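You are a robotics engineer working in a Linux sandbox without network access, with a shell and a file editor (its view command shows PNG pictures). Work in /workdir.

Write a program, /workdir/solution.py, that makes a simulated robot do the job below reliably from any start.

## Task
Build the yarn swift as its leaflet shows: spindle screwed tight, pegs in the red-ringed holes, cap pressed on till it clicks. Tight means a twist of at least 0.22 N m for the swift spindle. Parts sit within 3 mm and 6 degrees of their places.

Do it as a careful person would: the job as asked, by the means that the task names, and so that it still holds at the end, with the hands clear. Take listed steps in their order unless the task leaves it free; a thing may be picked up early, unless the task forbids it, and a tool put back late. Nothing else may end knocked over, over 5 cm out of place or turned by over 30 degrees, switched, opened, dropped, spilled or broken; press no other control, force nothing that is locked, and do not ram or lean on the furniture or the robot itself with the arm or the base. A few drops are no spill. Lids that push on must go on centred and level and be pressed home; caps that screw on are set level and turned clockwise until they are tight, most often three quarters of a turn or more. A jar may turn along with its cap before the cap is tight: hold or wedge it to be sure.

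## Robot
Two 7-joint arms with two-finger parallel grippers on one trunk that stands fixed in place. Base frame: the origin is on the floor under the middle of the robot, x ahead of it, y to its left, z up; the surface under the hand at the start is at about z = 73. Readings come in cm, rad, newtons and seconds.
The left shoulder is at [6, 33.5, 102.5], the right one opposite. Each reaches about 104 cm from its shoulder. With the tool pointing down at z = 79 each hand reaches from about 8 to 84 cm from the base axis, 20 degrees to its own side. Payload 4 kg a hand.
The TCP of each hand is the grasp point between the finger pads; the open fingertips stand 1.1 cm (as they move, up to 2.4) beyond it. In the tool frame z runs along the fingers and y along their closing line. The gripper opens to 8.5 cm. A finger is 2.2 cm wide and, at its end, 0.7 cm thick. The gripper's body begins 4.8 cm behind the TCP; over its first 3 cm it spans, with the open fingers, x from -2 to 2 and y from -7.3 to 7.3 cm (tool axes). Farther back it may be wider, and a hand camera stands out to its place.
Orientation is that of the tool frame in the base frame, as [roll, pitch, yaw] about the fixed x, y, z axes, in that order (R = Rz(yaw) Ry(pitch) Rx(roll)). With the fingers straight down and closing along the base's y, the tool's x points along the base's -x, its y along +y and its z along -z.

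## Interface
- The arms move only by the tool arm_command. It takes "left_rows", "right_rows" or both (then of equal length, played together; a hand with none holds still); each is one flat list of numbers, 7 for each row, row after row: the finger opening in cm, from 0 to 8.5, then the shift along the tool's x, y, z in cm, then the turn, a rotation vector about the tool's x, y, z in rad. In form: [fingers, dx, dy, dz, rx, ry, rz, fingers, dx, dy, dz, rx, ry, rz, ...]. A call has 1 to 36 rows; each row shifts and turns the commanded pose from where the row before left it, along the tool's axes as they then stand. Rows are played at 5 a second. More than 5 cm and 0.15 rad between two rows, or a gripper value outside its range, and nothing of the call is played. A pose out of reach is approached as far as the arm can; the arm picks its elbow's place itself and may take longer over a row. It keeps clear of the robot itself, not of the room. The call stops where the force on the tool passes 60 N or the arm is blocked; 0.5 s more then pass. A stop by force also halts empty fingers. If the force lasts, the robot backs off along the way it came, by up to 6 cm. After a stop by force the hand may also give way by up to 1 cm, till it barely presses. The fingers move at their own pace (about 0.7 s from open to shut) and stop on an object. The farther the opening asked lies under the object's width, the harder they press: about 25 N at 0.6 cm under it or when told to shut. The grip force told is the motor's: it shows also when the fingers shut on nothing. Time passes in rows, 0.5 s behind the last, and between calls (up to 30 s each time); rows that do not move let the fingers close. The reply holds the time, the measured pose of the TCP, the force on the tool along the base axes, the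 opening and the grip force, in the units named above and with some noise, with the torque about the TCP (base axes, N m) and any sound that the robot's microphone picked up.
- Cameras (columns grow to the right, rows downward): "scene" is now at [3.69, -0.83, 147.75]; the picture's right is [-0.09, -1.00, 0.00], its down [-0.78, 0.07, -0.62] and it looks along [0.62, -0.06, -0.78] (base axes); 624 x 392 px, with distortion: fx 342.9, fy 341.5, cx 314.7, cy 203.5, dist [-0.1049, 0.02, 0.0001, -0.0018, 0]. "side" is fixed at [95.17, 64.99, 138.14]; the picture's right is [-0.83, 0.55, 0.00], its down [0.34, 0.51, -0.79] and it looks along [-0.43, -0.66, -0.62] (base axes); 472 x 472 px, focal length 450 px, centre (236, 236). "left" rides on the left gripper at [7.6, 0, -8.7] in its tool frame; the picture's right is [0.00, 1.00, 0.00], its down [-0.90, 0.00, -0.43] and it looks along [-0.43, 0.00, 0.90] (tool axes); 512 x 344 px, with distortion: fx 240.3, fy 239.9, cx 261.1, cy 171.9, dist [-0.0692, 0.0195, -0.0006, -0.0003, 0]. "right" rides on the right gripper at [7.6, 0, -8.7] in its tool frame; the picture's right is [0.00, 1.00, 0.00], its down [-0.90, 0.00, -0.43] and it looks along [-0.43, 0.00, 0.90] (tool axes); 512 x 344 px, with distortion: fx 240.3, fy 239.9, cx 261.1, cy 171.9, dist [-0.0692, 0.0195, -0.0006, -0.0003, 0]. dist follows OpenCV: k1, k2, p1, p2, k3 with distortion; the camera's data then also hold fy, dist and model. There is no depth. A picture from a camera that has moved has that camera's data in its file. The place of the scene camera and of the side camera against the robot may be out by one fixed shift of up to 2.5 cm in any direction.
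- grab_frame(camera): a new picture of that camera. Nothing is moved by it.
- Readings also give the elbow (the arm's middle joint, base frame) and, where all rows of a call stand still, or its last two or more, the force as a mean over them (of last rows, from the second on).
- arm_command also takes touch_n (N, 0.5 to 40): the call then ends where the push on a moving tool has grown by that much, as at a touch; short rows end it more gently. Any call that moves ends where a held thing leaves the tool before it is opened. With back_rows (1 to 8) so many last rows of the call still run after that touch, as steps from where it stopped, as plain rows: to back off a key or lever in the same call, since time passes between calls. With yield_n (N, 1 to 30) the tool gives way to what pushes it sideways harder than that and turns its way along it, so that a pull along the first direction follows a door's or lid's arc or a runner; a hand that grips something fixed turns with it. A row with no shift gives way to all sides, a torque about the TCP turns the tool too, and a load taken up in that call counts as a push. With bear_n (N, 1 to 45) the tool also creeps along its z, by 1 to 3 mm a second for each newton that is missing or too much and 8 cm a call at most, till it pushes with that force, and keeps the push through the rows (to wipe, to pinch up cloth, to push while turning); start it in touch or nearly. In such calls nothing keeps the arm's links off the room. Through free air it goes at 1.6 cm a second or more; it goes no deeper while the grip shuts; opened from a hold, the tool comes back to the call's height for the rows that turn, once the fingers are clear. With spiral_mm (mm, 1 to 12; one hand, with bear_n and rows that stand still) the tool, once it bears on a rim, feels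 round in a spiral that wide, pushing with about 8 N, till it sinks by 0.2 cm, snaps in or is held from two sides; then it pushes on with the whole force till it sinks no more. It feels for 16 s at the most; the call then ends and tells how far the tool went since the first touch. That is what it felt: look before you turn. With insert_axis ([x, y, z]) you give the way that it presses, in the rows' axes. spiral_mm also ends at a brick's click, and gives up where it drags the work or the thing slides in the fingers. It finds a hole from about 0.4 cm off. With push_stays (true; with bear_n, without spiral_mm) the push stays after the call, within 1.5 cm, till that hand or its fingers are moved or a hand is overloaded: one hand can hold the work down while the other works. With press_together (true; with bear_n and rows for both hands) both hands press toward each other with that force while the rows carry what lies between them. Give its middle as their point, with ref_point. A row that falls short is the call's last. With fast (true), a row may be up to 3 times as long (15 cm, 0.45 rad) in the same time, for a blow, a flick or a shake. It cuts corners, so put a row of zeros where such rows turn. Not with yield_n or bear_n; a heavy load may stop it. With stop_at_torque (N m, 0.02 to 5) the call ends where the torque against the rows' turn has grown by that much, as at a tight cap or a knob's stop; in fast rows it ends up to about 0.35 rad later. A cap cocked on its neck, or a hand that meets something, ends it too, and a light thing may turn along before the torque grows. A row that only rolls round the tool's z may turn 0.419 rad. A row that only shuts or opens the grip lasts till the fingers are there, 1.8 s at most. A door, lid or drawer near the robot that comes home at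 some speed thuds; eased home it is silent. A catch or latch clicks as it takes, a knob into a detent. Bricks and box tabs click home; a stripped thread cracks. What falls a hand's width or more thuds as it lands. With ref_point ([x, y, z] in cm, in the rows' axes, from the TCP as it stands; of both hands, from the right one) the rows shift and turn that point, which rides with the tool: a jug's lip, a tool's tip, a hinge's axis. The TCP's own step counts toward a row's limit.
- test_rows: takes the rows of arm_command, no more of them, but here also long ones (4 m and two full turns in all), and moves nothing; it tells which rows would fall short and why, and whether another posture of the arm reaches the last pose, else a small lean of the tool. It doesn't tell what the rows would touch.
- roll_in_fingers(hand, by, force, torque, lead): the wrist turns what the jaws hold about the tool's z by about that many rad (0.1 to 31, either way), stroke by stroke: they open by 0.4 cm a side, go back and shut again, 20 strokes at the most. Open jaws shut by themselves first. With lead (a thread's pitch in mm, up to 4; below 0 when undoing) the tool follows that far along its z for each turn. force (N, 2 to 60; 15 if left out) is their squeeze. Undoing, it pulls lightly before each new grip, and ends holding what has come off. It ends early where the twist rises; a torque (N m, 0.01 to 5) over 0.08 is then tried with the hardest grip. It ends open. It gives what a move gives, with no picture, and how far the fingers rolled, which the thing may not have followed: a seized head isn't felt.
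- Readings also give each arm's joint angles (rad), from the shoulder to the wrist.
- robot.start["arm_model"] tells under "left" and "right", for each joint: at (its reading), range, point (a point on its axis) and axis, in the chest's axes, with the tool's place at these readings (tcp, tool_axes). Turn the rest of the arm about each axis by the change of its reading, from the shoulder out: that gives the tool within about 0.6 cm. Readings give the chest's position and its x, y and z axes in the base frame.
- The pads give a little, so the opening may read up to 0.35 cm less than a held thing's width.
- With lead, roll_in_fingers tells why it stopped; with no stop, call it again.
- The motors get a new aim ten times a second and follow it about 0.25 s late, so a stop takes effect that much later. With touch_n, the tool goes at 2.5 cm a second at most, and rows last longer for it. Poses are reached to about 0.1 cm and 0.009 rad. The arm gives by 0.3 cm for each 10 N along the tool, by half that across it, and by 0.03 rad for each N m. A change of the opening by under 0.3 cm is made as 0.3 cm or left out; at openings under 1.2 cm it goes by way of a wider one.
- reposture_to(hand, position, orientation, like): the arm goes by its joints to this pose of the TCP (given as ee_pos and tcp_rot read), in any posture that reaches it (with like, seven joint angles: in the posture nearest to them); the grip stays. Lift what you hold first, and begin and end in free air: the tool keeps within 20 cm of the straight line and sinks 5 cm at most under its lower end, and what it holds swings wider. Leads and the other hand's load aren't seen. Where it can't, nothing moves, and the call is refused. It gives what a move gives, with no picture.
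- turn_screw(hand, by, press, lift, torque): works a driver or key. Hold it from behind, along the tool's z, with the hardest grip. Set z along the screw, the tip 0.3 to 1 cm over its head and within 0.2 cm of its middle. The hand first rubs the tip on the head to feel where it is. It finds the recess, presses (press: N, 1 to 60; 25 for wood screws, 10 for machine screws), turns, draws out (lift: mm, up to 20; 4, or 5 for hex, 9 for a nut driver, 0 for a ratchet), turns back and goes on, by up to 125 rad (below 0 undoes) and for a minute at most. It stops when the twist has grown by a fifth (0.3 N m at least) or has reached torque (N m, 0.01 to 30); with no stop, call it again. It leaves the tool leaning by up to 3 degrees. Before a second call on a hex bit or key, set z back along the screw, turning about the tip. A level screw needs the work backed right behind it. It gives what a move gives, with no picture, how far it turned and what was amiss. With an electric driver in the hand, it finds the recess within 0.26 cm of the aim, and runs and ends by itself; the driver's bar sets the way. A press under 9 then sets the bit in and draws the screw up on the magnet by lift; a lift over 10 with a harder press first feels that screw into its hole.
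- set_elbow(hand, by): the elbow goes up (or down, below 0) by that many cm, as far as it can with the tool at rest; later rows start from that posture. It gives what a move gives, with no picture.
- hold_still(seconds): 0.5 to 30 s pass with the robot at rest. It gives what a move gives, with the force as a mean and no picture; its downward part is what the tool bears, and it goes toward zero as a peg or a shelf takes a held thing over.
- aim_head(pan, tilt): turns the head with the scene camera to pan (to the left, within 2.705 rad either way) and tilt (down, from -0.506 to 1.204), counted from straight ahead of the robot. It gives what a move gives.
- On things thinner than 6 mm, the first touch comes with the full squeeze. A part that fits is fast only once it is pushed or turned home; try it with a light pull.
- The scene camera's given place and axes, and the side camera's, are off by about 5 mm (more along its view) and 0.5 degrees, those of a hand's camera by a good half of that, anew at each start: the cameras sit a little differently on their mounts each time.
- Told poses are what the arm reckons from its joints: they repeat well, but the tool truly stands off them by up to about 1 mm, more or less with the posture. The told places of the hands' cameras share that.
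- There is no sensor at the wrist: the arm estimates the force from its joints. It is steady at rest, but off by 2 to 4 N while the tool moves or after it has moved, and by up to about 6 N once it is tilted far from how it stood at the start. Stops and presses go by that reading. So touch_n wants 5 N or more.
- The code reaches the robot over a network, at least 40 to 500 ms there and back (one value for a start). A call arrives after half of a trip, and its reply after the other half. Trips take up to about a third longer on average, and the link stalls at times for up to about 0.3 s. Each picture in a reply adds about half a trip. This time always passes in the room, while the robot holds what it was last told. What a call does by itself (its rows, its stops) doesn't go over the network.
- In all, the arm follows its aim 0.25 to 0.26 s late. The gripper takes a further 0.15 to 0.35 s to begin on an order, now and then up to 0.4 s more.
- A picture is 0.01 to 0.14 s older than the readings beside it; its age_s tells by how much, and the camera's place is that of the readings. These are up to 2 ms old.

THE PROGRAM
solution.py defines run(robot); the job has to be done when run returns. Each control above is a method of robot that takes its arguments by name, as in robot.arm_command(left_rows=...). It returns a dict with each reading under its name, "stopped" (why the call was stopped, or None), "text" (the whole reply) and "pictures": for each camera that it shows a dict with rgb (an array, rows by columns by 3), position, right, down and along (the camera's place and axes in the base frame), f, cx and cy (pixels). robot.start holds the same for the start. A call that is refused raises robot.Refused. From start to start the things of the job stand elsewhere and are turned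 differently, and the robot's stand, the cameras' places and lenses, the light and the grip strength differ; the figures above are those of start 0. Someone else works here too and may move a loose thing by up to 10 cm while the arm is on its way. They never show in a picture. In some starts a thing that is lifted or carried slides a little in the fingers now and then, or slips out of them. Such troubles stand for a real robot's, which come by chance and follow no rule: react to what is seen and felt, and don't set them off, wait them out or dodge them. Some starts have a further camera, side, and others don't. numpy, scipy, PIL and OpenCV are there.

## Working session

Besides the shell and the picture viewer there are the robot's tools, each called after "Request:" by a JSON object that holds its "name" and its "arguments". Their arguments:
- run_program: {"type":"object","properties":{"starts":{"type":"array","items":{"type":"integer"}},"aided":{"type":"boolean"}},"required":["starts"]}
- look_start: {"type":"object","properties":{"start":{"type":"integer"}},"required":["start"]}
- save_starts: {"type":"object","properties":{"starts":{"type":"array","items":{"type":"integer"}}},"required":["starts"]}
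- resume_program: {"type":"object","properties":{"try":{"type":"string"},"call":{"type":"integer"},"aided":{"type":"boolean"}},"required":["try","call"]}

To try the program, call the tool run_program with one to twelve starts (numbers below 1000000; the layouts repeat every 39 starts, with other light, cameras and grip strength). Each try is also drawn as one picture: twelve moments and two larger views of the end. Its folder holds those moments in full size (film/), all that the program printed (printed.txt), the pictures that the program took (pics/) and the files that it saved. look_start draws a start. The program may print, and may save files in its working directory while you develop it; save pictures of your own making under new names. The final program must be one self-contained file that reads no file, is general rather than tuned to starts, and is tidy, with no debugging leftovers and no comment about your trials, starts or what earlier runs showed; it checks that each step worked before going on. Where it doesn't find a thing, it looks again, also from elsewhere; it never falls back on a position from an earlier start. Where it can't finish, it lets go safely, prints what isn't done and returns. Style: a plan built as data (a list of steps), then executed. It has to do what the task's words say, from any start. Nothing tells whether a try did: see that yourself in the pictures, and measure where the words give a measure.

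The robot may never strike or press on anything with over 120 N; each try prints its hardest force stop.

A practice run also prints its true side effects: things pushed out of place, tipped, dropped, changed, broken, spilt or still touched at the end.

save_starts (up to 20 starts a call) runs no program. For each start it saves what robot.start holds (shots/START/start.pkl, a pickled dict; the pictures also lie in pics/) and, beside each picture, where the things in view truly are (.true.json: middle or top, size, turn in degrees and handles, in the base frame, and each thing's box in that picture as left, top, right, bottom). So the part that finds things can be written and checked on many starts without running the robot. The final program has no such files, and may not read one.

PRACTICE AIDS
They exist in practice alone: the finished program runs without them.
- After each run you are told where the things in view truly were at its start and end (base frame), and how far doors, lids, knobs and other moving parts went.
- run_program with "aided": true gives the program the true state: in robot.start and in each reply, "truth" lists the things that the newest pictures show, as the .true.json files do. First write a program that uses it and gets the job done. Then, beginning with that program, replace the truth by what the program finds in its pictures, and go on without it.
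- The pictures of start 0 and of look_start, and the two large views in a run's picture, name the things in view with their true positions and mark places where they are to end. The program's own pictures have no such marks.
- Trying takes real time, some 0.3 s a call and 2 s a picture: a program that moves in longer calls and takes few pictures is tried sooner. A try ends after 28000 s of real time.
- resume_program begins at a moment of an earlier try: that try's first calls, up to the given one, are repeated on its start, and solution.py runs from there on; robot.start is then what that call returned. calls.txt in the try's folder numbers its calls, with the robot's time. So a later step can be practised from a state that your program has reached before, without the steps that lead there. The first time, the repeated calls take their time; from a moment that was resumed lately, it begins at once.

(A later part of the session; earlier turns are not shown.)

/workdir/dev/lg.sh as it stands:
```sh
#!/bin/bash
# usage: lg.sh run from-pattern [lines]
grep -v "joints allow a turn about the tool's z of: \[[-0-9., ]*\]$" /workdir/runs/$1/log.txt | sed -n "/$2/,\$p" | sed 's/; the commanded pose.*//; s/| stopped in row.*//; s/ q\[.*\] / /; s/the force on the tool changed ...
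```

```bash
cd /workdir; ls runs | tail -4; dev/lg.sh 011_start1 "fit peg 1" 200 | grep -v "^park\|^watch\|^let_go\|^locate\|^compare\|^bring_over" | cut -c1-210
```

```text
009_start1
009_start4
010_start1
011_start1
fit peg 1
pick peg 1 [left cost 0.9 open 4.0]
  #147 t474.7 r n22  p[43.1, -46.04, 99.88] w8.5 F[-0.8, -0.1, 1.2] M[0.1, -0.22, -0.04] 
  #148 t477.9 l n11  p[57.04, -27.75, 87.96] w4.06 F[1.0, 0.0, -0.5] M[-0.03, 0.15, 0.14] 
     fit1 locate [-0.083  0.125  0.    -0.    -0.    -0.   ] peg:30/49
  #150 t479.8 l n2  p[56.96, -27.5, 87.05] w4.06 F[1.5, 0.1, 0.6] M[0.14, 0.13, 0.01]  
  #151 t482.6 l n10 {'touch_n': 8} p[56.92, -27.53, 82.97] w4.06 F[0.6, -0.2, 1.1] M[0.17, -0.02, 0.18] 
  #152 t484.1 l n1  p[56.93, -27.55, 83.01] w1.76 F[0.6, -0.2, 1.3] M[0.16, -0.01, 0.19]  
  #153 t485.9 l n5  p[56.95, -27.57, 85.99] w1.76 F[1.2, -1.7, -1.0] M[0.2, 0.18, 0.14]  
  #154 t490.6 l n19  p[65.06, 23.02, 91.67] w1.76 F[0.7, -0.2, 1.4] M[0.02, 0.05, 0.15] 
  #155 t496.6 r n25  p[59.3, 12.95, 97.02] w8.5 F[-0.4, -0.7, -0.1] M[0.08, -0.4, -0.11] 
     fit2 compare [-0.007  0.01  -0.075 -0.003  0.009 -0.001] [ 0.022 -0.013  0.02  -0.    -0.    -0.   ] [-0.083 -0.012 -0.031 -0.    -0.    -0.   ] peg:22/40 dark:170/214 peg:46/66 dark:193/238
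  #158 t499.3 l n3  p[64.99, 22.93, 90.48] w1.76 F[1.5, 1.0, 1.0] M[-0.02, 0.16, 0.07]  
  #159 t500.6 l n2  p[65.01, 22.93, 90.52] w1.76 F[0.1, 0.0, 0.5] M[0.11, -0.04, 0.14]  
  #160 t501.8 l n2  p[65.02, 23.06, 90.51] w1.76 F[1.2, -0.7, -0.5] M[0.18, 0.05, 0.18]  
     fit3 compare [-0.042  0.004  0.053 -0.002  0.004 -0.001] [-0.009  0.012  0.022  0.    -0.     0.   ] [-0.085 -0.01  -0.038 -0.    -0.    -0.   ] peg:20/41 dark:136/178 peg:50/70 dark:161/206
  #163 t504.2 l n2  p[65.02, 22.93, 90.52] w1.76 F[1.3, 0.4, -1.1] M[-0.02, 0.04, 0.07]  
  #164 t505.4 l n2  p[65.01, 22.95, 90.57] w1.76 F[1.4, 0.4, -0.7] M[0.03, 0.09, 0.03]  
  #165 t506.7 l n2  p[65.01, 22.95, 90.57] w1.76 F[1.4, 0.4, -0.7] M[0.02, 0.09, 0.02]  
  #166 t510.7 l n16 {'touch_n': 6} p[65.02, 22.92, 88.53] w1.76 F[1.9, -0.4, 1.3] M[0.07, 0.32, -0.01] 
  #167 t512.3 l n1  p[65.02, 22.9, 88.54] w2.85 F[1.6, -0.7, 1.0] M[0.05, 0.35, -0.01]  
  #168 t514.4 l n6  p[65.06, 22.92, 93.61] w2.85 F[-2.0, 0.0, -0.6] M[-0.1, -0.38, 0.2]  
     fit4 compare [-0.051  0.008  0.221 -0.004 -0.002 -0.   ] [-0.036 -0.002  0.025  0.     0.     0.001] [-0.054  0.029 -0.036  0.    -0.001  0.   ] peg:30/50 dark:205/242 peg:64/87 dark:130/174
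=== fit peg 1 at call 170
      board      [65.48 -2.77 73.83]  1.6
      peg 2      [ 57.38 -37.04  75.63]  5.2
      peg 3      [ 65.15 -27.84  75.63]  5.3
      peg 4      [ 65.37 -36.82  75.63]  7.7
      cap        [ 69.8  -12.46  73.83]  -7.6
      foot       [55.72 12.65 73.83]  0.7
      cross bar  [55.72 12.65 73.83]  90.7
      spindle    [55.72 12.65 75.83]  0.7
      washer     [55.72 12.65 79.23]  0.7
      dark arm   [55.72 12.65 79.63]  46.4
      pale arm   [55.72 12.65 79.63]  136.4
      peg 1      [65.38 22.79 81.23]  46.4
fit peg 2
pick peg 2 [right cost 0.0 open 4.0]
  #171 t520.3 r n14  p[57.44, -37.06, 88.06] w4.02 F[-1.2, -0.7, 0.9] M[0.29, -0.22, 0.08] 
     fit5 locate [ 0.036 -0.024  0.     0.     0.    -0.   ] peg:73/92
  #173 t522.0 r n2  p[57.38, -37.14, 87.07] w4.02 F[-1.3, -0.4, 1.6] M[0.3, -0.31, 0.01]  
  #174 t524.8 r n10 {'touch_n': 8} p[57.39, -37.09, 83.08] w4.02 F[-0.1, -1.3, 0.4] M[0.26, -0.02, -0.04] 
  #175 t526.5 r n1  p[57.4, -37.08, 83.12] w1.76 F[0.0, -1.2, 0.6] M[0.26, 0.0, -0.05]  
  #176 t528.4 r n5  p[57.43, -37.07, 86.15] w1.76 F[0.6, -1.3, -1.7] M[0.38, 0.02, -0.02]  
  #177 t532.6 r n17  p[46.16, 2.56, 91.51] w1.76 F[-0.7, -0.6, 0.8] M[0.14, -0.19, 0.07] 
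  #178 t537.4 l n19  p[46.47, 14.28, 97.16] w8.5 F[2.8, -0.3, -3.8] M[-0.36, 0.17, -0.29] 
     fit6 compare [ 0.043  0.037  0.013 -0.002  0.013  0.   ] [ 0.002 -0.062  0.068  0.    -0.    -0.002] [ 0.079 -0.166 -0.002 -0.    -0.     0.   ] peg:44/77 dark:153/186 peg:56/67 dark:238/257
  #181 t540.1 r n3  p[46.07, 2.48, 90.76] w1.76 F[-1.2, 0.6, 1.9] M[0.04, -0.25, -0.01]  
  #182 t541.3 r n2  p[46.05, 2.47, 90.67] w1.76 F[-0.4, 1.2, 0.1] M[-0.09, -0.15, -0.05]  
     fit7 compare [ 0.002  0.008  0.017  0.    -0.004  0.   ] [ 0.012 -0.023  0.03   0.    -0.     0.001] [ 0.108  0.1    0.135 -0.     0.     0.001] peg:41/76 dark:123/158 peg:55/64 dark:225/250
  #185 t546.5 r n16 {'touch_n': 6} p[46.1, 2.51, 88.56] w1.76 F[-0.9, -1.6, 1.4] M[0.28, -0.26, 0.04] 
  #186 t548.1 r n1  p[46.1, 2.52, 88.57] w2.85 F[-0.8, -1.4, 1.1] M[0.25, -0.27, 0.05]  
  #187 t550.1 r n6  p[46.08, 2.56, 93.59] w2.85 F[-0.6, -0.2, -1.1] M[0.07, -0.11, -0.02]  
     fit8 compare [0.024 0.024 0.235 0.005 0.004 0.001] [ 0.029  0.009  0.04   0.    -0.     0.   ] [ 0.086 -0.13   0.017 -0.001  0.001  0.001] peg:57/93 dark:148/181 peg:71/87 dark:191/207
=== fit peg 2 at call 189
      foot       [55.81 12.63 73.83]  0.7
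      cross bar  [55.81 12.63 73.83]  90.7
      spindle    [55.81 12.63 75.83]  0.7
      washer     [55.81 12.63 79.23]  0.7
      dark arm   [55.81 12.63 79.63]  46.3
      pale arm   [55.81 12.63 79.63]  136.3
      peg 1      [65.48 22.76 81.23]  46.3
      peg 2      [46.14  2.51 81.23]  46.3
fit peg 3
pick peg 3 [right cost 0.0 open 4.0]
  #190 t555.5 r n11  p[65.1, -27.86, 88.19] w4.06 F[-1.2, -1.3, 0.0] M[0.29, -0.19, 0.02] 
     fit9 locate [ 0.048 -0.02   0.     0.     0.    -0.   ] peg:72/92
  #192 t557.2 r n2  p[65.23, -27.88, 87.06] w4.06 F[-0.4, -0.4, 0.1] M[0.13, -0.08, -0.03]  
  #193 t560.3 r n10 {'touch_n': 8} p[65.18, -27.85, 83.13] w4.06 F[-1.7, -1.4, -0.4] M[0.22, -0.42, 0.0] 
  #194 t562.3 r n1  p[65.2, -27.85, 83.17] w1.76 F[-1.7, -1.4, -0.4] M[0.22, -0.42, 0.01]  
  #195 t564.1 r n5  p[65.19, -27.9, 86.11] w1.76 F[-0.9, 0.6, -1.7] M[-0.04, -0.28, 0.0]  
  #196 t569.8 l n21  p[42.99, 46.02, 99.92] w8.5 F[0.0, -0.7, 0.1] M[0.15, 0.0, 0.1] 
  #197 t574.6 r n19  p[45.86, 22.35, 91.66] w1.76 F[-1.5, -2.4, 0.2] M[0.44, -0.31, 0.01] 
  #198 t577.4 l n9  p[45.33, 33.69, 83.32] w8.5 F[3.6, 1.5, -2.0] M[-0.46, 0.16, -0.45] 
     fit10 compare [-0.058 -0.005  0.052  0.002 -0.005  0.   ] [ 0.012 -0.063  0.005  0.001 -0.     0.   ] [ 0.114 -0.088  0.028 -0.    -0.    -0.   ] peg:48/79 pale:434/501 peg:9/61 pale:291/307
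  #201 t580.1 r n3  p[45.68, 22.29, 90.71] w1.76 F[-0.3, -0.9, 0.4] M[0.11, -0.13, 0.0]  
  #202 t581.3 r n2  p[45.63, 22.33, 90.62] w1.76 F[-2.3, 0.6, -0.4] M[-0.05, -0.49, 0.02]  
     fit11 compare [-0.085  0.002  0.125 -0.001 -0.01  -0.   ] [ 0.021  0.022  0.029  0.001 -0.    -0.   ] [ 0.107 -0.056  0.043 -0.001 -0.     0.   ] peg:46/79 pale:383/447 peg:11/64 pale:273/288
  #205 t583.7 r n2  p[45.63, 22.34, 90.83] w1.76 F[-1.0, -1.1, -1.1] M[0.15, -0.22, 0.02]  
     fit12 compare [ 0.016  0.002 -0.015  0.    -0.024  0.   ] [-0.01  -0.013  0.03   0.001 -0.     0.   ] [ 0.103 -0.066  0.042 -0.001 -0.     0.   ] peg:45/78 pale:382/449 peg:9/63 pale:278/293
  SETBACK in bring_over: the peg 3 does not sit in the fingers as it should
  SETBACK in fit: the peg 3 does not sit in the fingers as it should
recover peg 3
  #208 t586.9 l n6  p[45.26, 33.66, 88.36] w8.5 F[0.5, -0.3, -3.0] M[-0.28, 0.02, -0.02]  
  #209 t589.0 r n6  p[45.54, 22.32, 95.78] w1.76 F[-1.1, 0.4, -0.6] M[0.06, -0.21, -0.09]  
search  
  #210 t590.8 l n4  p[55.57, 29.54, 89.25] w8.5 F[1.6, 1.1, -3.2] M[-0.3, 0.2, -0.12]  
find_again foot 
     fit13 locate [-0.11   0.018 -0.044 -0.    -0.    -0.009] [ 0.001  0.002  0.    -0.     0.     0.018] foot:49/59 cros:72/80 spin:25/45 wash:0/1
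find_again dark arm 
     fit14 locate [ 0.02   0.05   0.021 -0.     0.     0.001] [-0.017 -0.007  0.    -0.     0.     0.   ] dark:335/364 pale:455/481 peg:67/92 peg:15/24
fit peg 3
  #212 t593.3 r n4  p[45.53, 22.28, 91.83] w1.76 F[-1.0, -0.6, 0.6] M[0.14, -0.15, 0.02]  
  #213 t595.0 l n4  p[45.2, 33.78, 83.39] w8.5 F[2.2, -0.4, -1.4] M[-0.06, 0.05, -0.18]  
     fit15 compare [ 0.184 -0.001 -0.043  0.001  0.026 -0.   ] [ 0.043 -0.136  0.022  0.001 -0.    -0.002] [ 0.098 -0.013  0.038 -0.001  0.    -0.001] peg:48/77 pale:406/469 peg:43/59 pale:292/305
  #216 t597.6 r n3  p[45.76, 22.34, 90.81] w1.76 F[-1.2, -1.2, 0.0] M[0.21, -0.28, -0.03]  
  #217 t598.8 r n2  p[45.73, 22.37, 90.8] w1.76 F[-1.2, -1.4, 0.0] M[0.25, -0.27, 0.0]  
  #218 t600.0 r n2  p[45.73, 22.36, 90.77] w1.76 F[-1.1, -1.4, 0.1] M[0.26, -0.27, 0.01]  
     fit16 compare [-0.006  0.005 -0.029  0.001  0.001 -0.   ] [-0.015 -0.022  0.046  0.001 -0.     0.   ] [ 0.088 -0.039  0.056 -0.001 -0.    -0.   ] peg:48/74 pale:428/483 peg:47/63 pale:278/291
  #221 t602.5 r n2  p[45.74, 22.26, 90.74] w1.76 F[-1.6, -0.6, 0.7] M[0.19, -0.32, -0.09]  
  #222 t603.7 r n2  p[45.74, 22.35, 90.79] w1.76 F[-0.5, 0.0, -1.2] M[0.07, -0.14, 0.0]  
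  #223 t605.0 r n2  p[45.72, 22.34, 90.75] w1.76 F[-0.5, -0.1, -1.2] M[0.08, -0.14, -0.01]  
  #224 t609.0 r n16 {'touch_n': 6} p[45.73, 22.36, 88.69] w1.76 F[-0.5, -0.8, 0.8] M[0.35, -0.12, 0.01] 
  #225 t610.4 r n1  p[45.74, 22.36, 88.69] w2.81 F[-0.1, -0.2, 0.4] M[0.17, -0.11, 0.02]  
  #226 t612.5 r n6  p[45.75, 22.36, 93.64] w2.81 F[-2.3, -1.5, 0.3] M[0.33, -0.43, -0.04]  
     fit17 compare [0.05  0.01  0.158 0.006 0.009 0.   ] [ 0.04   0.014  0.037  0.    -0.    -0.003] [ 0.072 -0.038  0.062 -0.     0.001 -0.   ] peg:69/93 pale:435/484 peg:47/63 pale:243/254
=== fit peg 3 at call 228
      foot       [55.86 12.62 73.83]  0.2
      cross bar  [55.86 12.62 73.83]  90.2
      spindle    [55.86 12.62 75.83]  0.2
      washer     [55.86 12.62 79.23]  0.2
      dark arm   [55.86 12.62 79.63]  46.1
      pale arm   [55.86 12.62 79.63]  136.1
      peg 1      [65.57 22.71 81.23]  46.1
      peg 2      [46.16  2.53 81.23]  46.1
      peg 3      [45.77 22.32 81.23]  46.1
fit peg 4
pick peg 4 [right cost 0.2 open 4.0]
  #229 t618.7 r n15  p[65.38, -36.64, 87.96] w4.02 F[0.3, -0.7, -0.5] M[0.14, -0.03, 0.06] 
     fit18 locate [ 0.133 -0.066  0.     0.     0.     0.   ] peg:72/94
  #231 t620.5 r n2  p[65.25, -36.82, 87.06] w4.02 F[-0.4, -0.7, -0.5] M[0.19, -0.1, 0.14]  
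  #232 t623.3 r n10 {'touch_n': 8} p[65.17, -36.86, 83.03] w4.02 F[-0.6, -1.7, 1.4] M[0.29, -0.22, 0.08] 
  #233 t624.9 r n1  p[65.18, -36.86, 83.05] w1.76 F[-0.5, -1.6, 1.5] M[0.3, -0.21, 0.06]  
  #234 t626.7 r n5  p[65.28, -36.84, 86.09] w1.76 F[-1.4, -0.9, -0.7] M[0.25, -0.41, -0.01]  
  #235 t630.8 r n16  p[65.69, 2.94, 91.59] w1.76 F[-1.3, -2.0, -0.7] M[0.24, -0.34, 0.01] 
  #236 t636.4 l n23  p[69.41, 14.57, 93.6] w8.5 F[1.7, -0.1, -2.1] M[-0.06, 0.22, -0.15] 
     fit19 compare [-0.042  0.039  0.003 -0.004  0.014  0.001] [-0.033 -0.029  0.029  0.001 -0.    -0.   ] [ 0.114 -0.052  0.033 -0.     0.    -0.   ] peg:51/76 pale:230/260 peg:55/68 pale:293/315
  #239 t639.0 r n3  p[65.68, 2.88, 90.63] w1.76 F[-1.9, -1.0, -2.6] M[0.26, -0.38, 0.07]  
  #240 t640.2 r n2  p[65.66, 2.89, 90.63] w1.76 F[-3.4, -0.6, -2.1] M[0.17, -0.56, 0.03]  
     fit20 compare [ 0.02   0.004 -0.013  0.001 -0.005 -0.   ] [ 0.034 -0.012  0.04   0.    -0.     0.   ] [ 0.128 -0.038  0.042 -0.     0.    -0.   ] peg:49/77 pale:221/244 peg:52/67 pale:287/306
  #243 t645.5 r n16 {'touch_n': 6} p[65.64, 2.92, 88.47] w1.76 F[-0.9, -1.2, 0.7] M[0.26, -0.2, -0.06] 
  #244 t646.9 r n1  p[65.64, 2.92, 88.47] w2.85 F[-0.8, -1.2, 0.5] M[0.23, -0.19, -0.07]  
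  #245 t649.0 r n6  p[65.63, 2.9, 93.51] w2.85 F[0.4, 1.1, -2.3] M[-0.05, -0.1, -0.06]  
     fit21 compare [-0.008  0.059  0.25   0.006  0.005  0.   ] [ 0.002  0.053  0.005  0.001 -0.     0.001] [ 0.106 -0.053  0.014 -0.001 -0.    -0.001] peg:71/94 pale:200/213 peg:58/85 pale:247/259
=== fit peg 4 at call 247
      foot       [55.84 12.63 73.83]  0.2
      cross bar  [55.84 12.63 73.83]  90.2
      spindle    [55.84 12.63 75.83]  0.2
      washer     [55.84 12.63 79.23]  0.2
      dark arm   [55.84 12.63 79.63]  46.2
      pale arm   [55.84 12.63 79.63]  136.2
      peg 1      [65.53 22.73 81.23]  46.2
      peg 2      [46.14  2.52 81.23]  46.2
      peg 3      [45.73 22.32 81.23]  46.2
      peg 4      [65.94  2.94 81.23]  46.2
fit cap
pick cap [right cost 0.0 open 4.8]
  #248 t655.4 r n13  p[69.71, -12.42, 81.55] w4.84 F[-1.9, -0.5, 0.0] M[0.2, -0.36, -0.01] 
     fit22 locate [ 0.096 -0.07  -0.    -0.    -0.     0.013] cap:45/65
  #250 t657.1 r n2  p[69.99, -12.58, 80.61] w4.84 F[-0.3, 0.2, 0.0] M[0.11, -0.29, 0.01]  
  #251 t660.0 r n10 {'touch_n': 8} p[69.98, -12.57, 76.57] w4.84 F[-1.5, -0.9, 1.4] M[0.21, -0.3, 0.02] 
  #252 t662.1 r n1  p[69.99, -12.58, 76.6] w2.57 F[-1.6, -0.9, 1.5] M[0.19, -0.3, 0.03]  
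  #253 t663.9 r n5  p[69.95, -12.59, 79.66] w2.57 F[-0.7, 0.0, -1.3] M[0.01, -0.2, -0.13]  
  #254 t669.0 r n21  p[55.86, 12.52, 86.84] w2.57 F[-1.4, -2.2, -1.9] M[0.37, -0.31, 0.05] 
     fit23 compare [ 0.072  0.004  0.181  0.    -0.056  0.   ] [ 0.027  0.035  0.043  0.001 -0.    -0.   ] [ 0.008 -0.009  0.     0.    -0.     0.005] cap:32/43 pale:145/165 dark:117/149 spin:3/16
  #257 t672.8 r n3  p[55.86, 12.71, 85.93] w2.57 F[-0.1, -2.0, 0.2] M[0.43, -0.11, 0.1]  
  #258 t674.0 r n2  p[55.94, 12.71, 85.9] w2.57 F[0.5, -1.8, 0.3] M[0.34, 0.01, 0.07]  
```

View /workdir/runs/011_start1/film.png

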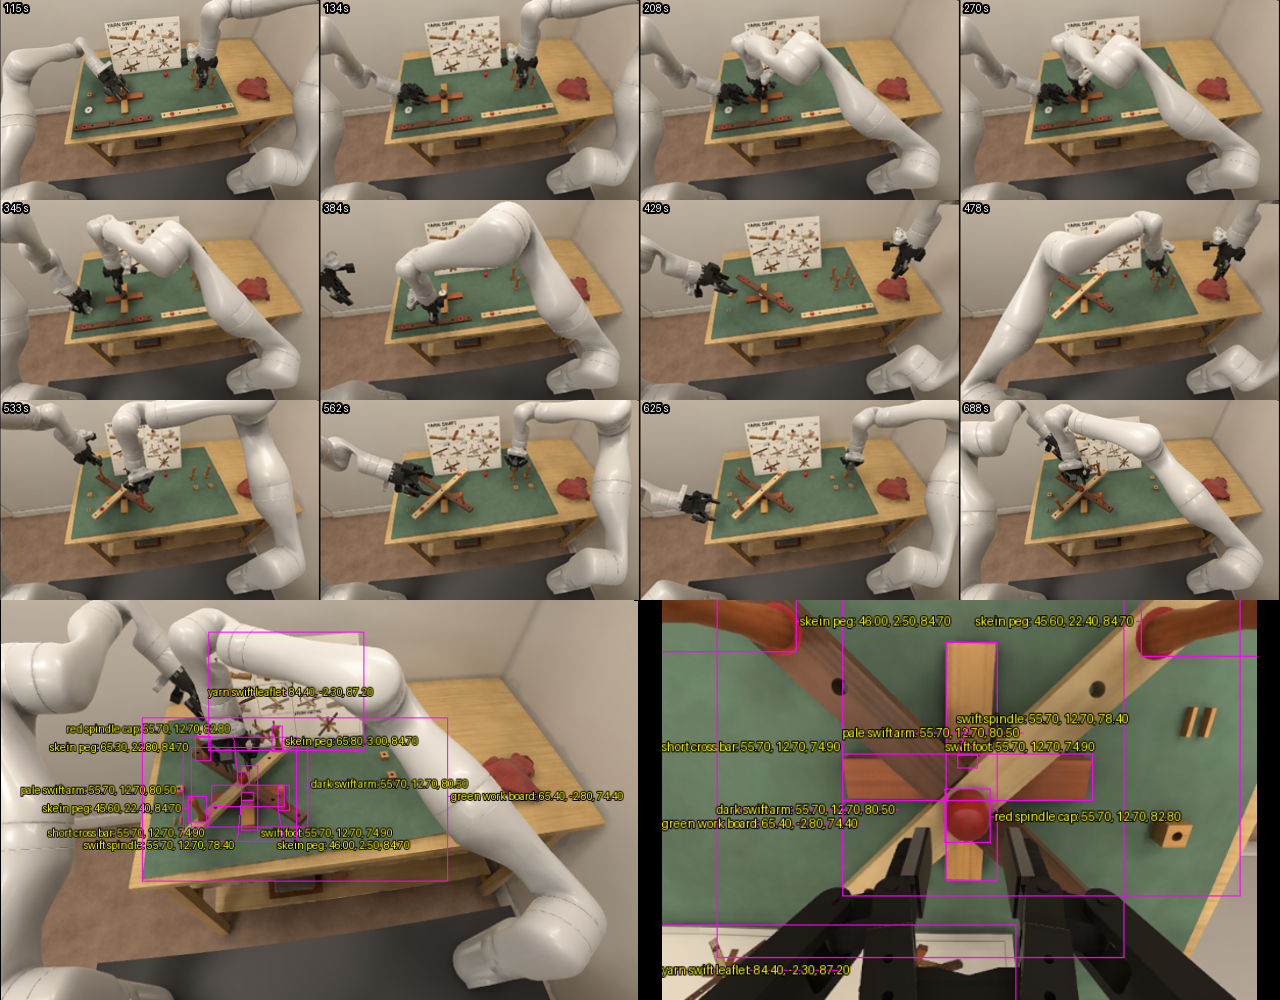

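```bash
cd /workdir && ls && wc -l src/*.py && dev/lg.sh 011_start1 "fit cap" 60
```

```text
dev
pics
runs
shots
solution.py
src
start0
  218 src/a_geometry.py
  117 src/b_kit.py
  198 src/c_vision.py
  183 src/d_finding.py
  194 src/e_arm.py
  217 src/f_planning.py
  395 src/g_cell.py
  193 src/h_job.py
   39 src/i_plan.py
 1754 total
fit cap
pick cap [right cost 0.0 open 4.8]
  #248 t655.4 r n13  p[69.71, -12.42, 81.55] w4.84 F[-1.9, -0.5, 0.0] M[0.2, -0.36, -0.01] 
locate cap 
     fit22 locate [ 0.096 -0.07  -0.    -0.    -0.     0.013] cap:45/65
  #250 t657.1 r n2  p[69.99, -12.58, 80.61] w4.84 F[-0.3, 0.2, 0.0] M[0.11, -0.29, 0.01]  
  #251 t660.0 r n10 {'touch_n': 8} p[69.98, -12.57, 76.57] w4.84 F[-1.5, -0.9, 1.4] M[0.21, -0.3, 0.02] 
  #252 t662.1 r n1  p[69.99, -12.58, 76.6] w2.57 F[-1.6, -0.9, 1.5] M[0.19, -0.3, 0.03]  
  #253 t663.9 r n5  p[69.95, -12.59, 79.66] w2.57 F[-0.7, 0.0, -1.3] M[0.01, -0.2, -0.13]  
bring_over right cap
  #254 t669.0 r n21  p[55.86, 12.52, 86.84] w2.57 F[-1.4, -2.2, -1.9] M[0.37, -0.31, 0.05] 
watch left 
compare cap    
     fit23 compare [ 0.072  0.004  0.181  0.    -0.056  0.   ] [ 0.027  0.035  0.043  0.001 -0.    -0.   ] [ 0.008 -0.009  0.     0.    -0.     0.005] cap:32/43 pale:145/165 dark:117/149 spin:3/16
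  #257 t672.8 r n3  p[55.86, 12.71, 85.93] w2.57 F[-0.1, -2.0, 0.2] M[0.43, -0.11, 0.1]  
  #258 t674.0 r n2  p[55.94, 12.71, 85.9] w2.57 F[0.5, -1.8, 0.3] M[0.34, 0.01, 0.07]  
compare cap    
     fit24 compare [ 0.003 -0.007 -0.004  0.    -0.006 -0.   ] [-0.026 -0.014  0.05   0.001  0.     0.001] [ 0.012 -0.006  0.     0.     0.     0.004] cap:33/44 pale:126/141 dark:111/141 spin:2/7
  #261 t678.8 r n14 {'touch_n': 6} p[56.03, 12.72, 84.29] w2.57 F[0.7, -2.7, 4.9] M[0.29, -0.24, 0.08] 
  #262 t682.4 r n14 {'touch_n': 30} p[56.09, 12.71, 84.17] w2.57 F[-5.2, -8.4, 21.2] M[0.36, -0.14, 0.01] 
     > right joints allow a turn about the tool's z of: [5.585, -0.873] | heard: snap
let_go right
  #263 t685.0 r n1  p[56.08, 12.72, 84.17] w3.59 F[-1.5, -2.1, 1.4] M[0.45, -0.3, 0.02]  
  #264 t687.1 r n6  p[56.06, 12.76, 87.73] w3.55 F[-0.6, -1.8, -1.9] M[0.29, -0.16, -0.04]  
compare cap    
     fit25 compare [ 0.066 -0.017  0.061 -0.008 -0.002  0.   ] [ 0.033  0.03   0.026  0.001  0.    -0.   ] [ 0.002 -0.01   0.     0.     0.     0.002] [ 0.094 -0.007  0.012 -0.001 -0.001  0.002] cap:43/65 pale:144/160 dark:131/164
=== fit cap at call 266
      foot       [55.81 12.7  73.83]  0.2
      cross bar  [55.81 12.7  73.83]  90.2
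      spindle    [55.81 12.7  75.83]  0.2
      washer     [55.81 12.7  79.23]  0.2
      dark arm   [55.81 12.7  79.63]  46.2
      pale arm   [55.81 12.7  79.63]  136.2
      peg 1      [65.49 22.81 81.23]  46.2
      peg 2      [46.12  2.59 81.23]  46.2
      peg 3      [45.7  22.39 81.23]  46.2
      peg 4      [65.91  3.01 81.23]  46.2
      cap        [55.81 12.7  81.23]  46.2
```

```bash
cd /workdir && cat src/a_geometry.py src/b_kit.py
```

```text
"""Builds the yarn swift of the leaflet with two arms and their hand cameras.

Lengths are in cm and poses are 4 x 4 matrices in the robot's base frame. Parts are
found by their colour, measured by fitting their edges, and measured again in the
fingers before they are mated. PLAN, at the end of the file, lists the steps.
"""
from collections import namedtuple
from functools import lru_cache
from itertools import islice

import cv2
import numpy as np
from scipy.spatial import ConvexHull, cKDTree
from scipy.spatial.transform import Rotation

X, Y, Z = np.eye(3)
DEG = np.pi / 180


class Setback(Exception):
    """Something did not go as expected; the step looks again and starts over."""


# ---------------------------------------------------------------- poses

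def shift(offset):
    pose = np.eye(4)
    pose[:3, 3] = offset
    return pose


def turn(vector):
    pose = np.eye(4)
    pose[:3, :3] = Rotation.from_rotvec(np.asarray(vector, float)).as_matrix()
    return pose


def flat(x, y, z, yaw=0.0):
    return shift([x, y, z]) @ turn(Z * yaw)


def twist(six):
    return shift(six[:3]) @ turn(six[3:])


def inverse(pose):
    return np.linalg.inv(pose)


def carry(pose, points):
    return np.asarray(points) @ pose[:3, :3].T + pose[:3, 3]


def carry_each(poses, points):
    return points @ np.swapaxes(poses[..., :3, :3], -1, -2) + poses[..., None, :3, 3]


def raised(pose, by):
    return shift(Z * by) @ pose


def place_of(pose):
    return pose[:3, 3]


def yaw_of(pose):
    return np.arctan2(pose[1, 0], pose[0, 0])


def rotation_vector(matrix):
    return Rotation.from_matrix(matrix[..., :3, :3]).as_rotvec()


def wrap(angle, period=2 * np.pi):
    return (angle + period / 2) % period - period / 2


def length(vectors):
    return np.linalg.norm(vectors, axis=-1)


def unit(vectors):
    return vectors / np.maximum(length(vectors), 1e-9)[..., None]


def circle(radius, z=0.0, count=24, x=0.0):
    angles = np.arange(count) * 2 * np.pi / count
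    return np.c_[x + radius * np.cos(angles), radius * np.sin(angles), np.full(count, z)]


def lattice(*axes):
    return np.stack(np.meshgrid(*axes, indexing="ij"), -1).reshape(-1, len(axes))


# ---------------------------------------------------------------- shapes

class Solid:
    """A convex body, given by its corners."""

    def __init__(self, corners):
        self.corners = np.asarray(corners, float)
        self.hull = ConvexHull(self.corners)
        self.planes = np.unique(self.hull.equations.round(4), axis=0)
        self.low, self.high = self.corners.min(0), self.corners.max(0)

    def distance(self, points):
        return (points @ self.planes[:, :3].T + self.planes[:, 3]).max(-1)

    def hides(self, eye, points, shrink):
        """Which of the points the body covers, seen from the eye."""
        near = self.planes[:, :3] @ eye + self.planes[:, 3] + shrink
        far = points @ self.planes[:, :3].T + self.planes[:, 3] + shrink
        cut = near / np.where(np.abs(near - far) < 1e-9, 1e-9, near - far)
        enter = np.where(near > 0, np.where(far > 0, 2, cut), 0).max(1)
        leave = np.where((near <= 0) & (far > 0), cut, 1).min(1)
        return enter < leave

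    def skin(self, spacing):
        """Points spread over the surface."""
        points = []
        for a, b, c in self.corners[self.hull.simplices]:
            n = int(max(length(b - a), length(c - a), length(c - b)) / spacing * 2) + 1
            u, v = lattice(range(n + 1), range(n + 1)).T / n
            points.append((a + u[:, None] * (b - a) + v[:, None] * (c - a))[u + v <= 1.001])
        points = np.vstack(points)
        _, first = np.unique(np.round(points / spacing), axis=0, return_index=True)
        return np.vstack([self.corners, points[first]])


def box(xs, ys, zs):
    return Solid(lattice(xs, ys, zs))


def rod(*rings, count=12):
    """A turned body through (radius, height) rings."""
    return Solid(np.vstack([circle(r, z, count) for r, z in rings]))


def line(a, b, weight=1.0):
    """Samples of a straight edge: point, tangent and weight in each row."""
    a, b = np.asarray(a, float), np.asarray(b, float)
    count = max(2, int(length(b - a) / 0.25))
    inset = min(0.15 / length(b - a), 0.35)
    points = a + np.linspace(inset, 1 - inset, count)[:, None] * (b - a)
    return np.c_[points, np.tile(unit(b - a), (count, 1)), np.full(count, weight)]


def hoop(radius, z, x=0.0, weight=1.0):
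    points = circle(radius, z, int(12 + radius * 16), x)
    return np.c_[points, unit(np.cross(Z, points - [x, 0, z])), np.full(len(points), weight)]


def bend(below, ring, above):
    """The hoop where two flanks of a turned body meet, with the normals of both in each row."""
    rows = hoop(*ring)
    outward = unit(rows[:, :3] * [1, 1, 0])
    return np.hstack([rows] + [outward * dz - Z * dr for dr, dz in np.diff([below, ring, above], axis=0)])


def outline(corners, weight=1.0):
    return np.vstack([line(a, b, weight) for a, b in zip(corners, np.roll(corners, -1, 0))])


class Shape:
    """What a thing fills (solids), which edges it shows, and its turned profiles."""

    def __init__(self, solids, edges=(), profiles=()):
        self.solids = solids
        self.edges = np.vstack([np.empty((0, 7)), *edges])
        self.low = np.min([s.low for s in solids], 0)
        self.high = np.max([s.high for s in solids], 0)
        flanks = [line([r0, 0, z0], [r1, 0, z1]) for profile in profiles
                  for (r0, z0), (r1, z1) in zip(profile, profile[1:])]
        self.flanks = np.vstack([np.empty((0, 7)), *flanks])
        bends = [bend(*rings) for profile in profiles for rings in zip(profile, profile[1:], profile[2:])]
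        self.bends = np.vstack([np.empty((0, 13)), *bends])

    @lru_cache(None)
    def skin(self, spacing=0.9):
        return np.vstack([solid.skin(spacing) for solid in self.solids])

    def distance(self, points, reach=4.0):
        result = np.full(len(points), reach)
        for solid in self.solids:
            near = ((points > solid.low - reach) & (points < solid.high + reach)).all(1)
            if near.any():
                result[near] = np.minimum(result[near], solid.distance(points[near]))
        return result

    def contours(self, eye):
        """The fixed edges, and the outline of what is turned, as it is seen from the eye."""
        r, _, z, dr, _, dz, weight = self.flanks.T
        cosine = (r + dr * (eye[2] - z) / dz) / max(np.hypot(eye[0], eye[1]), 1e-6)
        seen = np.abs(cosine) < 0.95
        facing = (self.bends[:, 7:].reshape(-1, 2, 3) * (eye - self.bends[:, None, :3])).sum(2)
        rows = [self.edges, self.bends[facing.prod(1) < 0, :7]]
        for side in (1, -1):
            angle = np.arctan2(eye[1], eye[0]) + side * np.arccos(np.clip(cosine, -1, 1))
            c, s = np.cos(angle), np.sin(angle)
            rows.append(np.c_[r * c, r * s, z, dr * c, dr * s, dz, weight][seen])
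        return np.vstack(rows)


class Thing:
    def __init__(self, kind, shape, pose):
        self.kind, self.shape, self.pose = kind, shape, pose

    def at(self, pose):
        return Thing(self.kind, self.shape, pose)

    def distance(self, points):
        return self.shape.distance(carry(inverse(self.pose), points))

    def hides(self, eye, points, shrink=0.04):
        back = inverse(self.pose)
        eye, points = carry(back, eye), carry(back, points)
        return np.any([solid.hides(eye, points, shrink) for solid in self.shape.solids], 0)


# ---------------------------------------------------------------- the kit
# Bars lie along their x with the origin in the middle of the underside. Turned parts
# stand along their z with the origin on the face that they rest on when fitted.

BARS = ("dark arm", "pale arm", "cross bar", "foot")
BORE = 0.425
FOOT_HEIGHT, ARM_HEIGHT, WASHER_HEIGHT, CAP_HEIGHT = 2.0, 1.6, 0.4, 2.6
KNOB_RADIUS, KNOB_HEIGHT, STUD, PIN, PIN_RADIUS = 2.09, 3.4, 1.8, 3.4, 0.39
PIN_TOP = KNOB_HEIGHT + PIN
TENON, PEG_HEIGHT, RING_AT = 1.6, 8.0, 14.0
SURFACE_GUESS, BOARD_THICKNESS = 73.0, 0.9


def bar(span, width, height, notch_up, holes=()):
    """A bar with a half-lap notch and a bore in its middle."""
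    x, y, notch, middle = span / 2, width / 2, width / 2 + 0.04, height / 2
    back, face = (0, height) if notch_up else (height, 0)
    solids = [box((-x, -notch), (-y, y), (0, height)), box((notch, x), (-y, y), (0, height)),
              box((-notch - 0.2, notch + 0.2), (-y, y), (back, middle))]
    side = [(-x, back), (x, back), (x, face), (notch, face), (notch, middle),
            (-notch, middle), (-notch, face), (-x, face)]
    edges = [outline([(a, s * y, z) for a, z in side], 0.5) for s in (1, -1)]
    edges += [line((a, -y, z), (a, y, z)) for a, z in side]
    edges.append(hoop(BORE, middle if notch_up else height, weight=2.0))
    for a in (s * hole for hole in holes for s in (1, -1)):
        edges += [hoop(r, height, a, 2.0) for r in ((BORE, 1.25) if abs(a) == RING_AT else (BORE,))]
    edges = np.vstack(edges)
    return Shape(solids, [edges[edges[:, 2] > 0.1]])


def turned(profiles, hoops):
    solids = [rod(a, b) for profile in profiles for a, b in zip(profile, profile[1:])]
    return Shape(solids, [hoop(*ring) for ring in hoops], profiles)


PEG_PROFILE = [(0.9, 0), (0.89, 0.6), (0.63, 2.7), (0.62, 4.4), (0.89, 6.4), (0.88, 7.4), (0.55, PEG_HEIGHT)]
SHAPES = {
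    "foot": bar(20, 3.4, FOOT_HEIGHT, True),
    "cross bar": bar(20, 3.4, FOOT_HEIGHT, False),
    "dark arm": bar(39, 3.0, ARM_HEIGHT, True, (10, RING_AT, 18)),
    "pale arm": bar(39, 3.0, ARM_HEIGHT, False, (10, RING_AT, 18)),
    "washer": turned([[(2.0, 0), (2.0, WASHER_HEIGHT)]],
                     [(2.0, WASHER_HEIGHT), (2.0, 0), (0.45, WASHER_HEIGHT, 0, 2.0)]),
    "spindle": turned([[(PIN_RADIUS, -STUD), (PIN_RADIUS, 0)],
                       [(KNOB_RADIUS, 0), (KNOB_RADIUS, KNOB_HEIGHT - 0.2), (KNOB_RADIUS - 0.2, KNOB_HEIGHT)],
                       [(PIN_RADIUS, KNOB_HEIGHT), (PIN_RADIUS, PIN_TOP - 0.2), (0.25, PIN_TOP)]],
                      [(KNOB_RADIUS - 0.03, 0), (KNOB_RADIUS - 0.22, KNOB_HEIGHT), (0.33, -STUD), (0.25, PIN_TOP)]),
    "peg": turned([[(PIN_RADIUS, -TENON), (PIN_RADIUS, 0)], PEG_PROFILE],
                  [(0.89, 0), (0.3, -TENON), (0.55, PEG_HEIGHT, 0, 0.5)]),
    "cap": turned([[(1.3, 0), (1.3, 2.0), (0.95, CAP_HEIGHT)]],
                  [(1.3, 0), (0.95, CAP_HEIGHT), (BORE, 0, 0, 2.0)]),
}
# Radius and middle height of the body that a turned part lies on.
BODIES = {"spindle": (2.05, KNOB_HEIGHT / 2), "peg": (0.9, PEG_HEIGHT / 2), "cap": (1.3, CAP_HEIGHT / 2)}

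# The work board has its origin in the middle of its top, with x pointing away from the robot.
BOARD_HALF = np.array([29.0, 43.0])
BOARD_CORNERS = np.c_[BOARD_HALF * [(1, 1), (-1, 1), (-1, -1), (1, -1)], np.zeros(4)]
PEG_SOCKETS = lattice((-9.0, -1.0), (-25.0, -34.0))
SPINDLE_SOCKET, WASHER_POST = np.array([-4.0, 35.0]), np.array([-14.0, 35.0])
SOCKET_HEIGHT, POST_HEIGHT = 1.8, 0.8


def block(x, y, half, height):
    return box((x - half, x + half), (y - half, y + half), (0, height))


def board_shape():
    solids = [block(*at, 1.25, SOCKET_HEIGHT) for at in PEG_SOCKETS]
    solids += [block(*SPINDLE_SOCKET, 1.2, 2.0), block(*WASHER_POST, 1.0, POST_HEIGHT)]
    return Shape(solids, [outline(BOARD_CORNERS)[::4]])


SHAPES["board"] = board_shape()
SHAPES["leaflet"] = Shape([Solid([(x, y, z) for x, z in ((-9.8, 0), (9.7, 0), (4.4, 26.6), (3.0, 26.6))
                                  for y in (-21, 21)])])
LEAFLET_AT = np.array([19.0, 0, 0])


# ---------------------------------------------------------------- the hand

FULL_OPENING = 8.5
CAMERA = np.array([[0, -0.9028, -0.4301, 7.6], [1, 0, 0, 0], [0, -0.4301, 0.9028, -8.65], [0, 0, 0, 1]])


def fingertip(opening):
    """How far the fingertips stand beyond the TCP."""
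    return np.sqrt(5.7 ** 2 - (opening / 2 - 0.55) ** 2) - 3.24


@lru_cache(None)
def finger_shape(opening):
    y, tip = opening / 2, fingertip(opening)
    solids = []
    for s in (1, -1):
        solids.append(box((-1.1, 1.1), (s * y, s * (y + 0.75)), (tip - 3.75, tip)))
        solids.append(box((-0.8, 0.8), (s * (y + 0.7), s * (y + 1.4)), (tip - 4, tip - 0.6)))
        solids.append(box((-1.4, 1.4), (s * y, s * (y + 3)), (tip - 5.4, tip - 3.75)))
        elbow = -6.0 - 0.35 * opening
        solids.append(Solid([(x, s * a, z) for x in (-1.95, 1.95) for a, z in (
            (y + 0.1, tip - 4), (y + 3, tip - 4.2), (6.5, elbow + 0.8), (6.2, elbow - 0.8), (0.8, -8))]))
    return Shape(solids)


PAD_EDGES = [((-1.1, 4.24, -2.5), (-1.1, 4.24, 0.5)), ((-0.6, 4.25, 1.07), (0.6, 4.25, 1.07)),
             ((1.0, 4.3, 0.81), (1.0, 4.9, 0.81)), ((1.1, 4.37, -2.5), (1.1, 4.37, 0.4)),
             ((1.1, 4.4, -2.7), (1.1, 4.9, -2.7)), ((1.1, 4.88, -2.5), (1.1, 4.88, 0.4))]
OPEN_PADS = Shape([box((-1, 1), (-1, 1), (-20, -18))],
                  [line(np.multiply(a, (1, s, 1)), np.multiply(b, (1, s, 1)), 3.0)
                   for a, b in PAD_EDGES for s in (1, -1)])
PALM = Shape([box((-2, 2), (-3.8, 3.8), (-9.5, -4.6)),
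              rod((3.9, -9.5), (3.9, -22), (4.7, -27), (4.7, -35)),
              box((-5.6, -2.7), (-1.6, 1.6), (-11.8, -7.8)),
              box((3.5, 9.8), (-1.5, 1.5), (-12.2, -7.9)),
              box((3.5, 8), (-4.8, 4.8), (-15.8, -13.6))])
```

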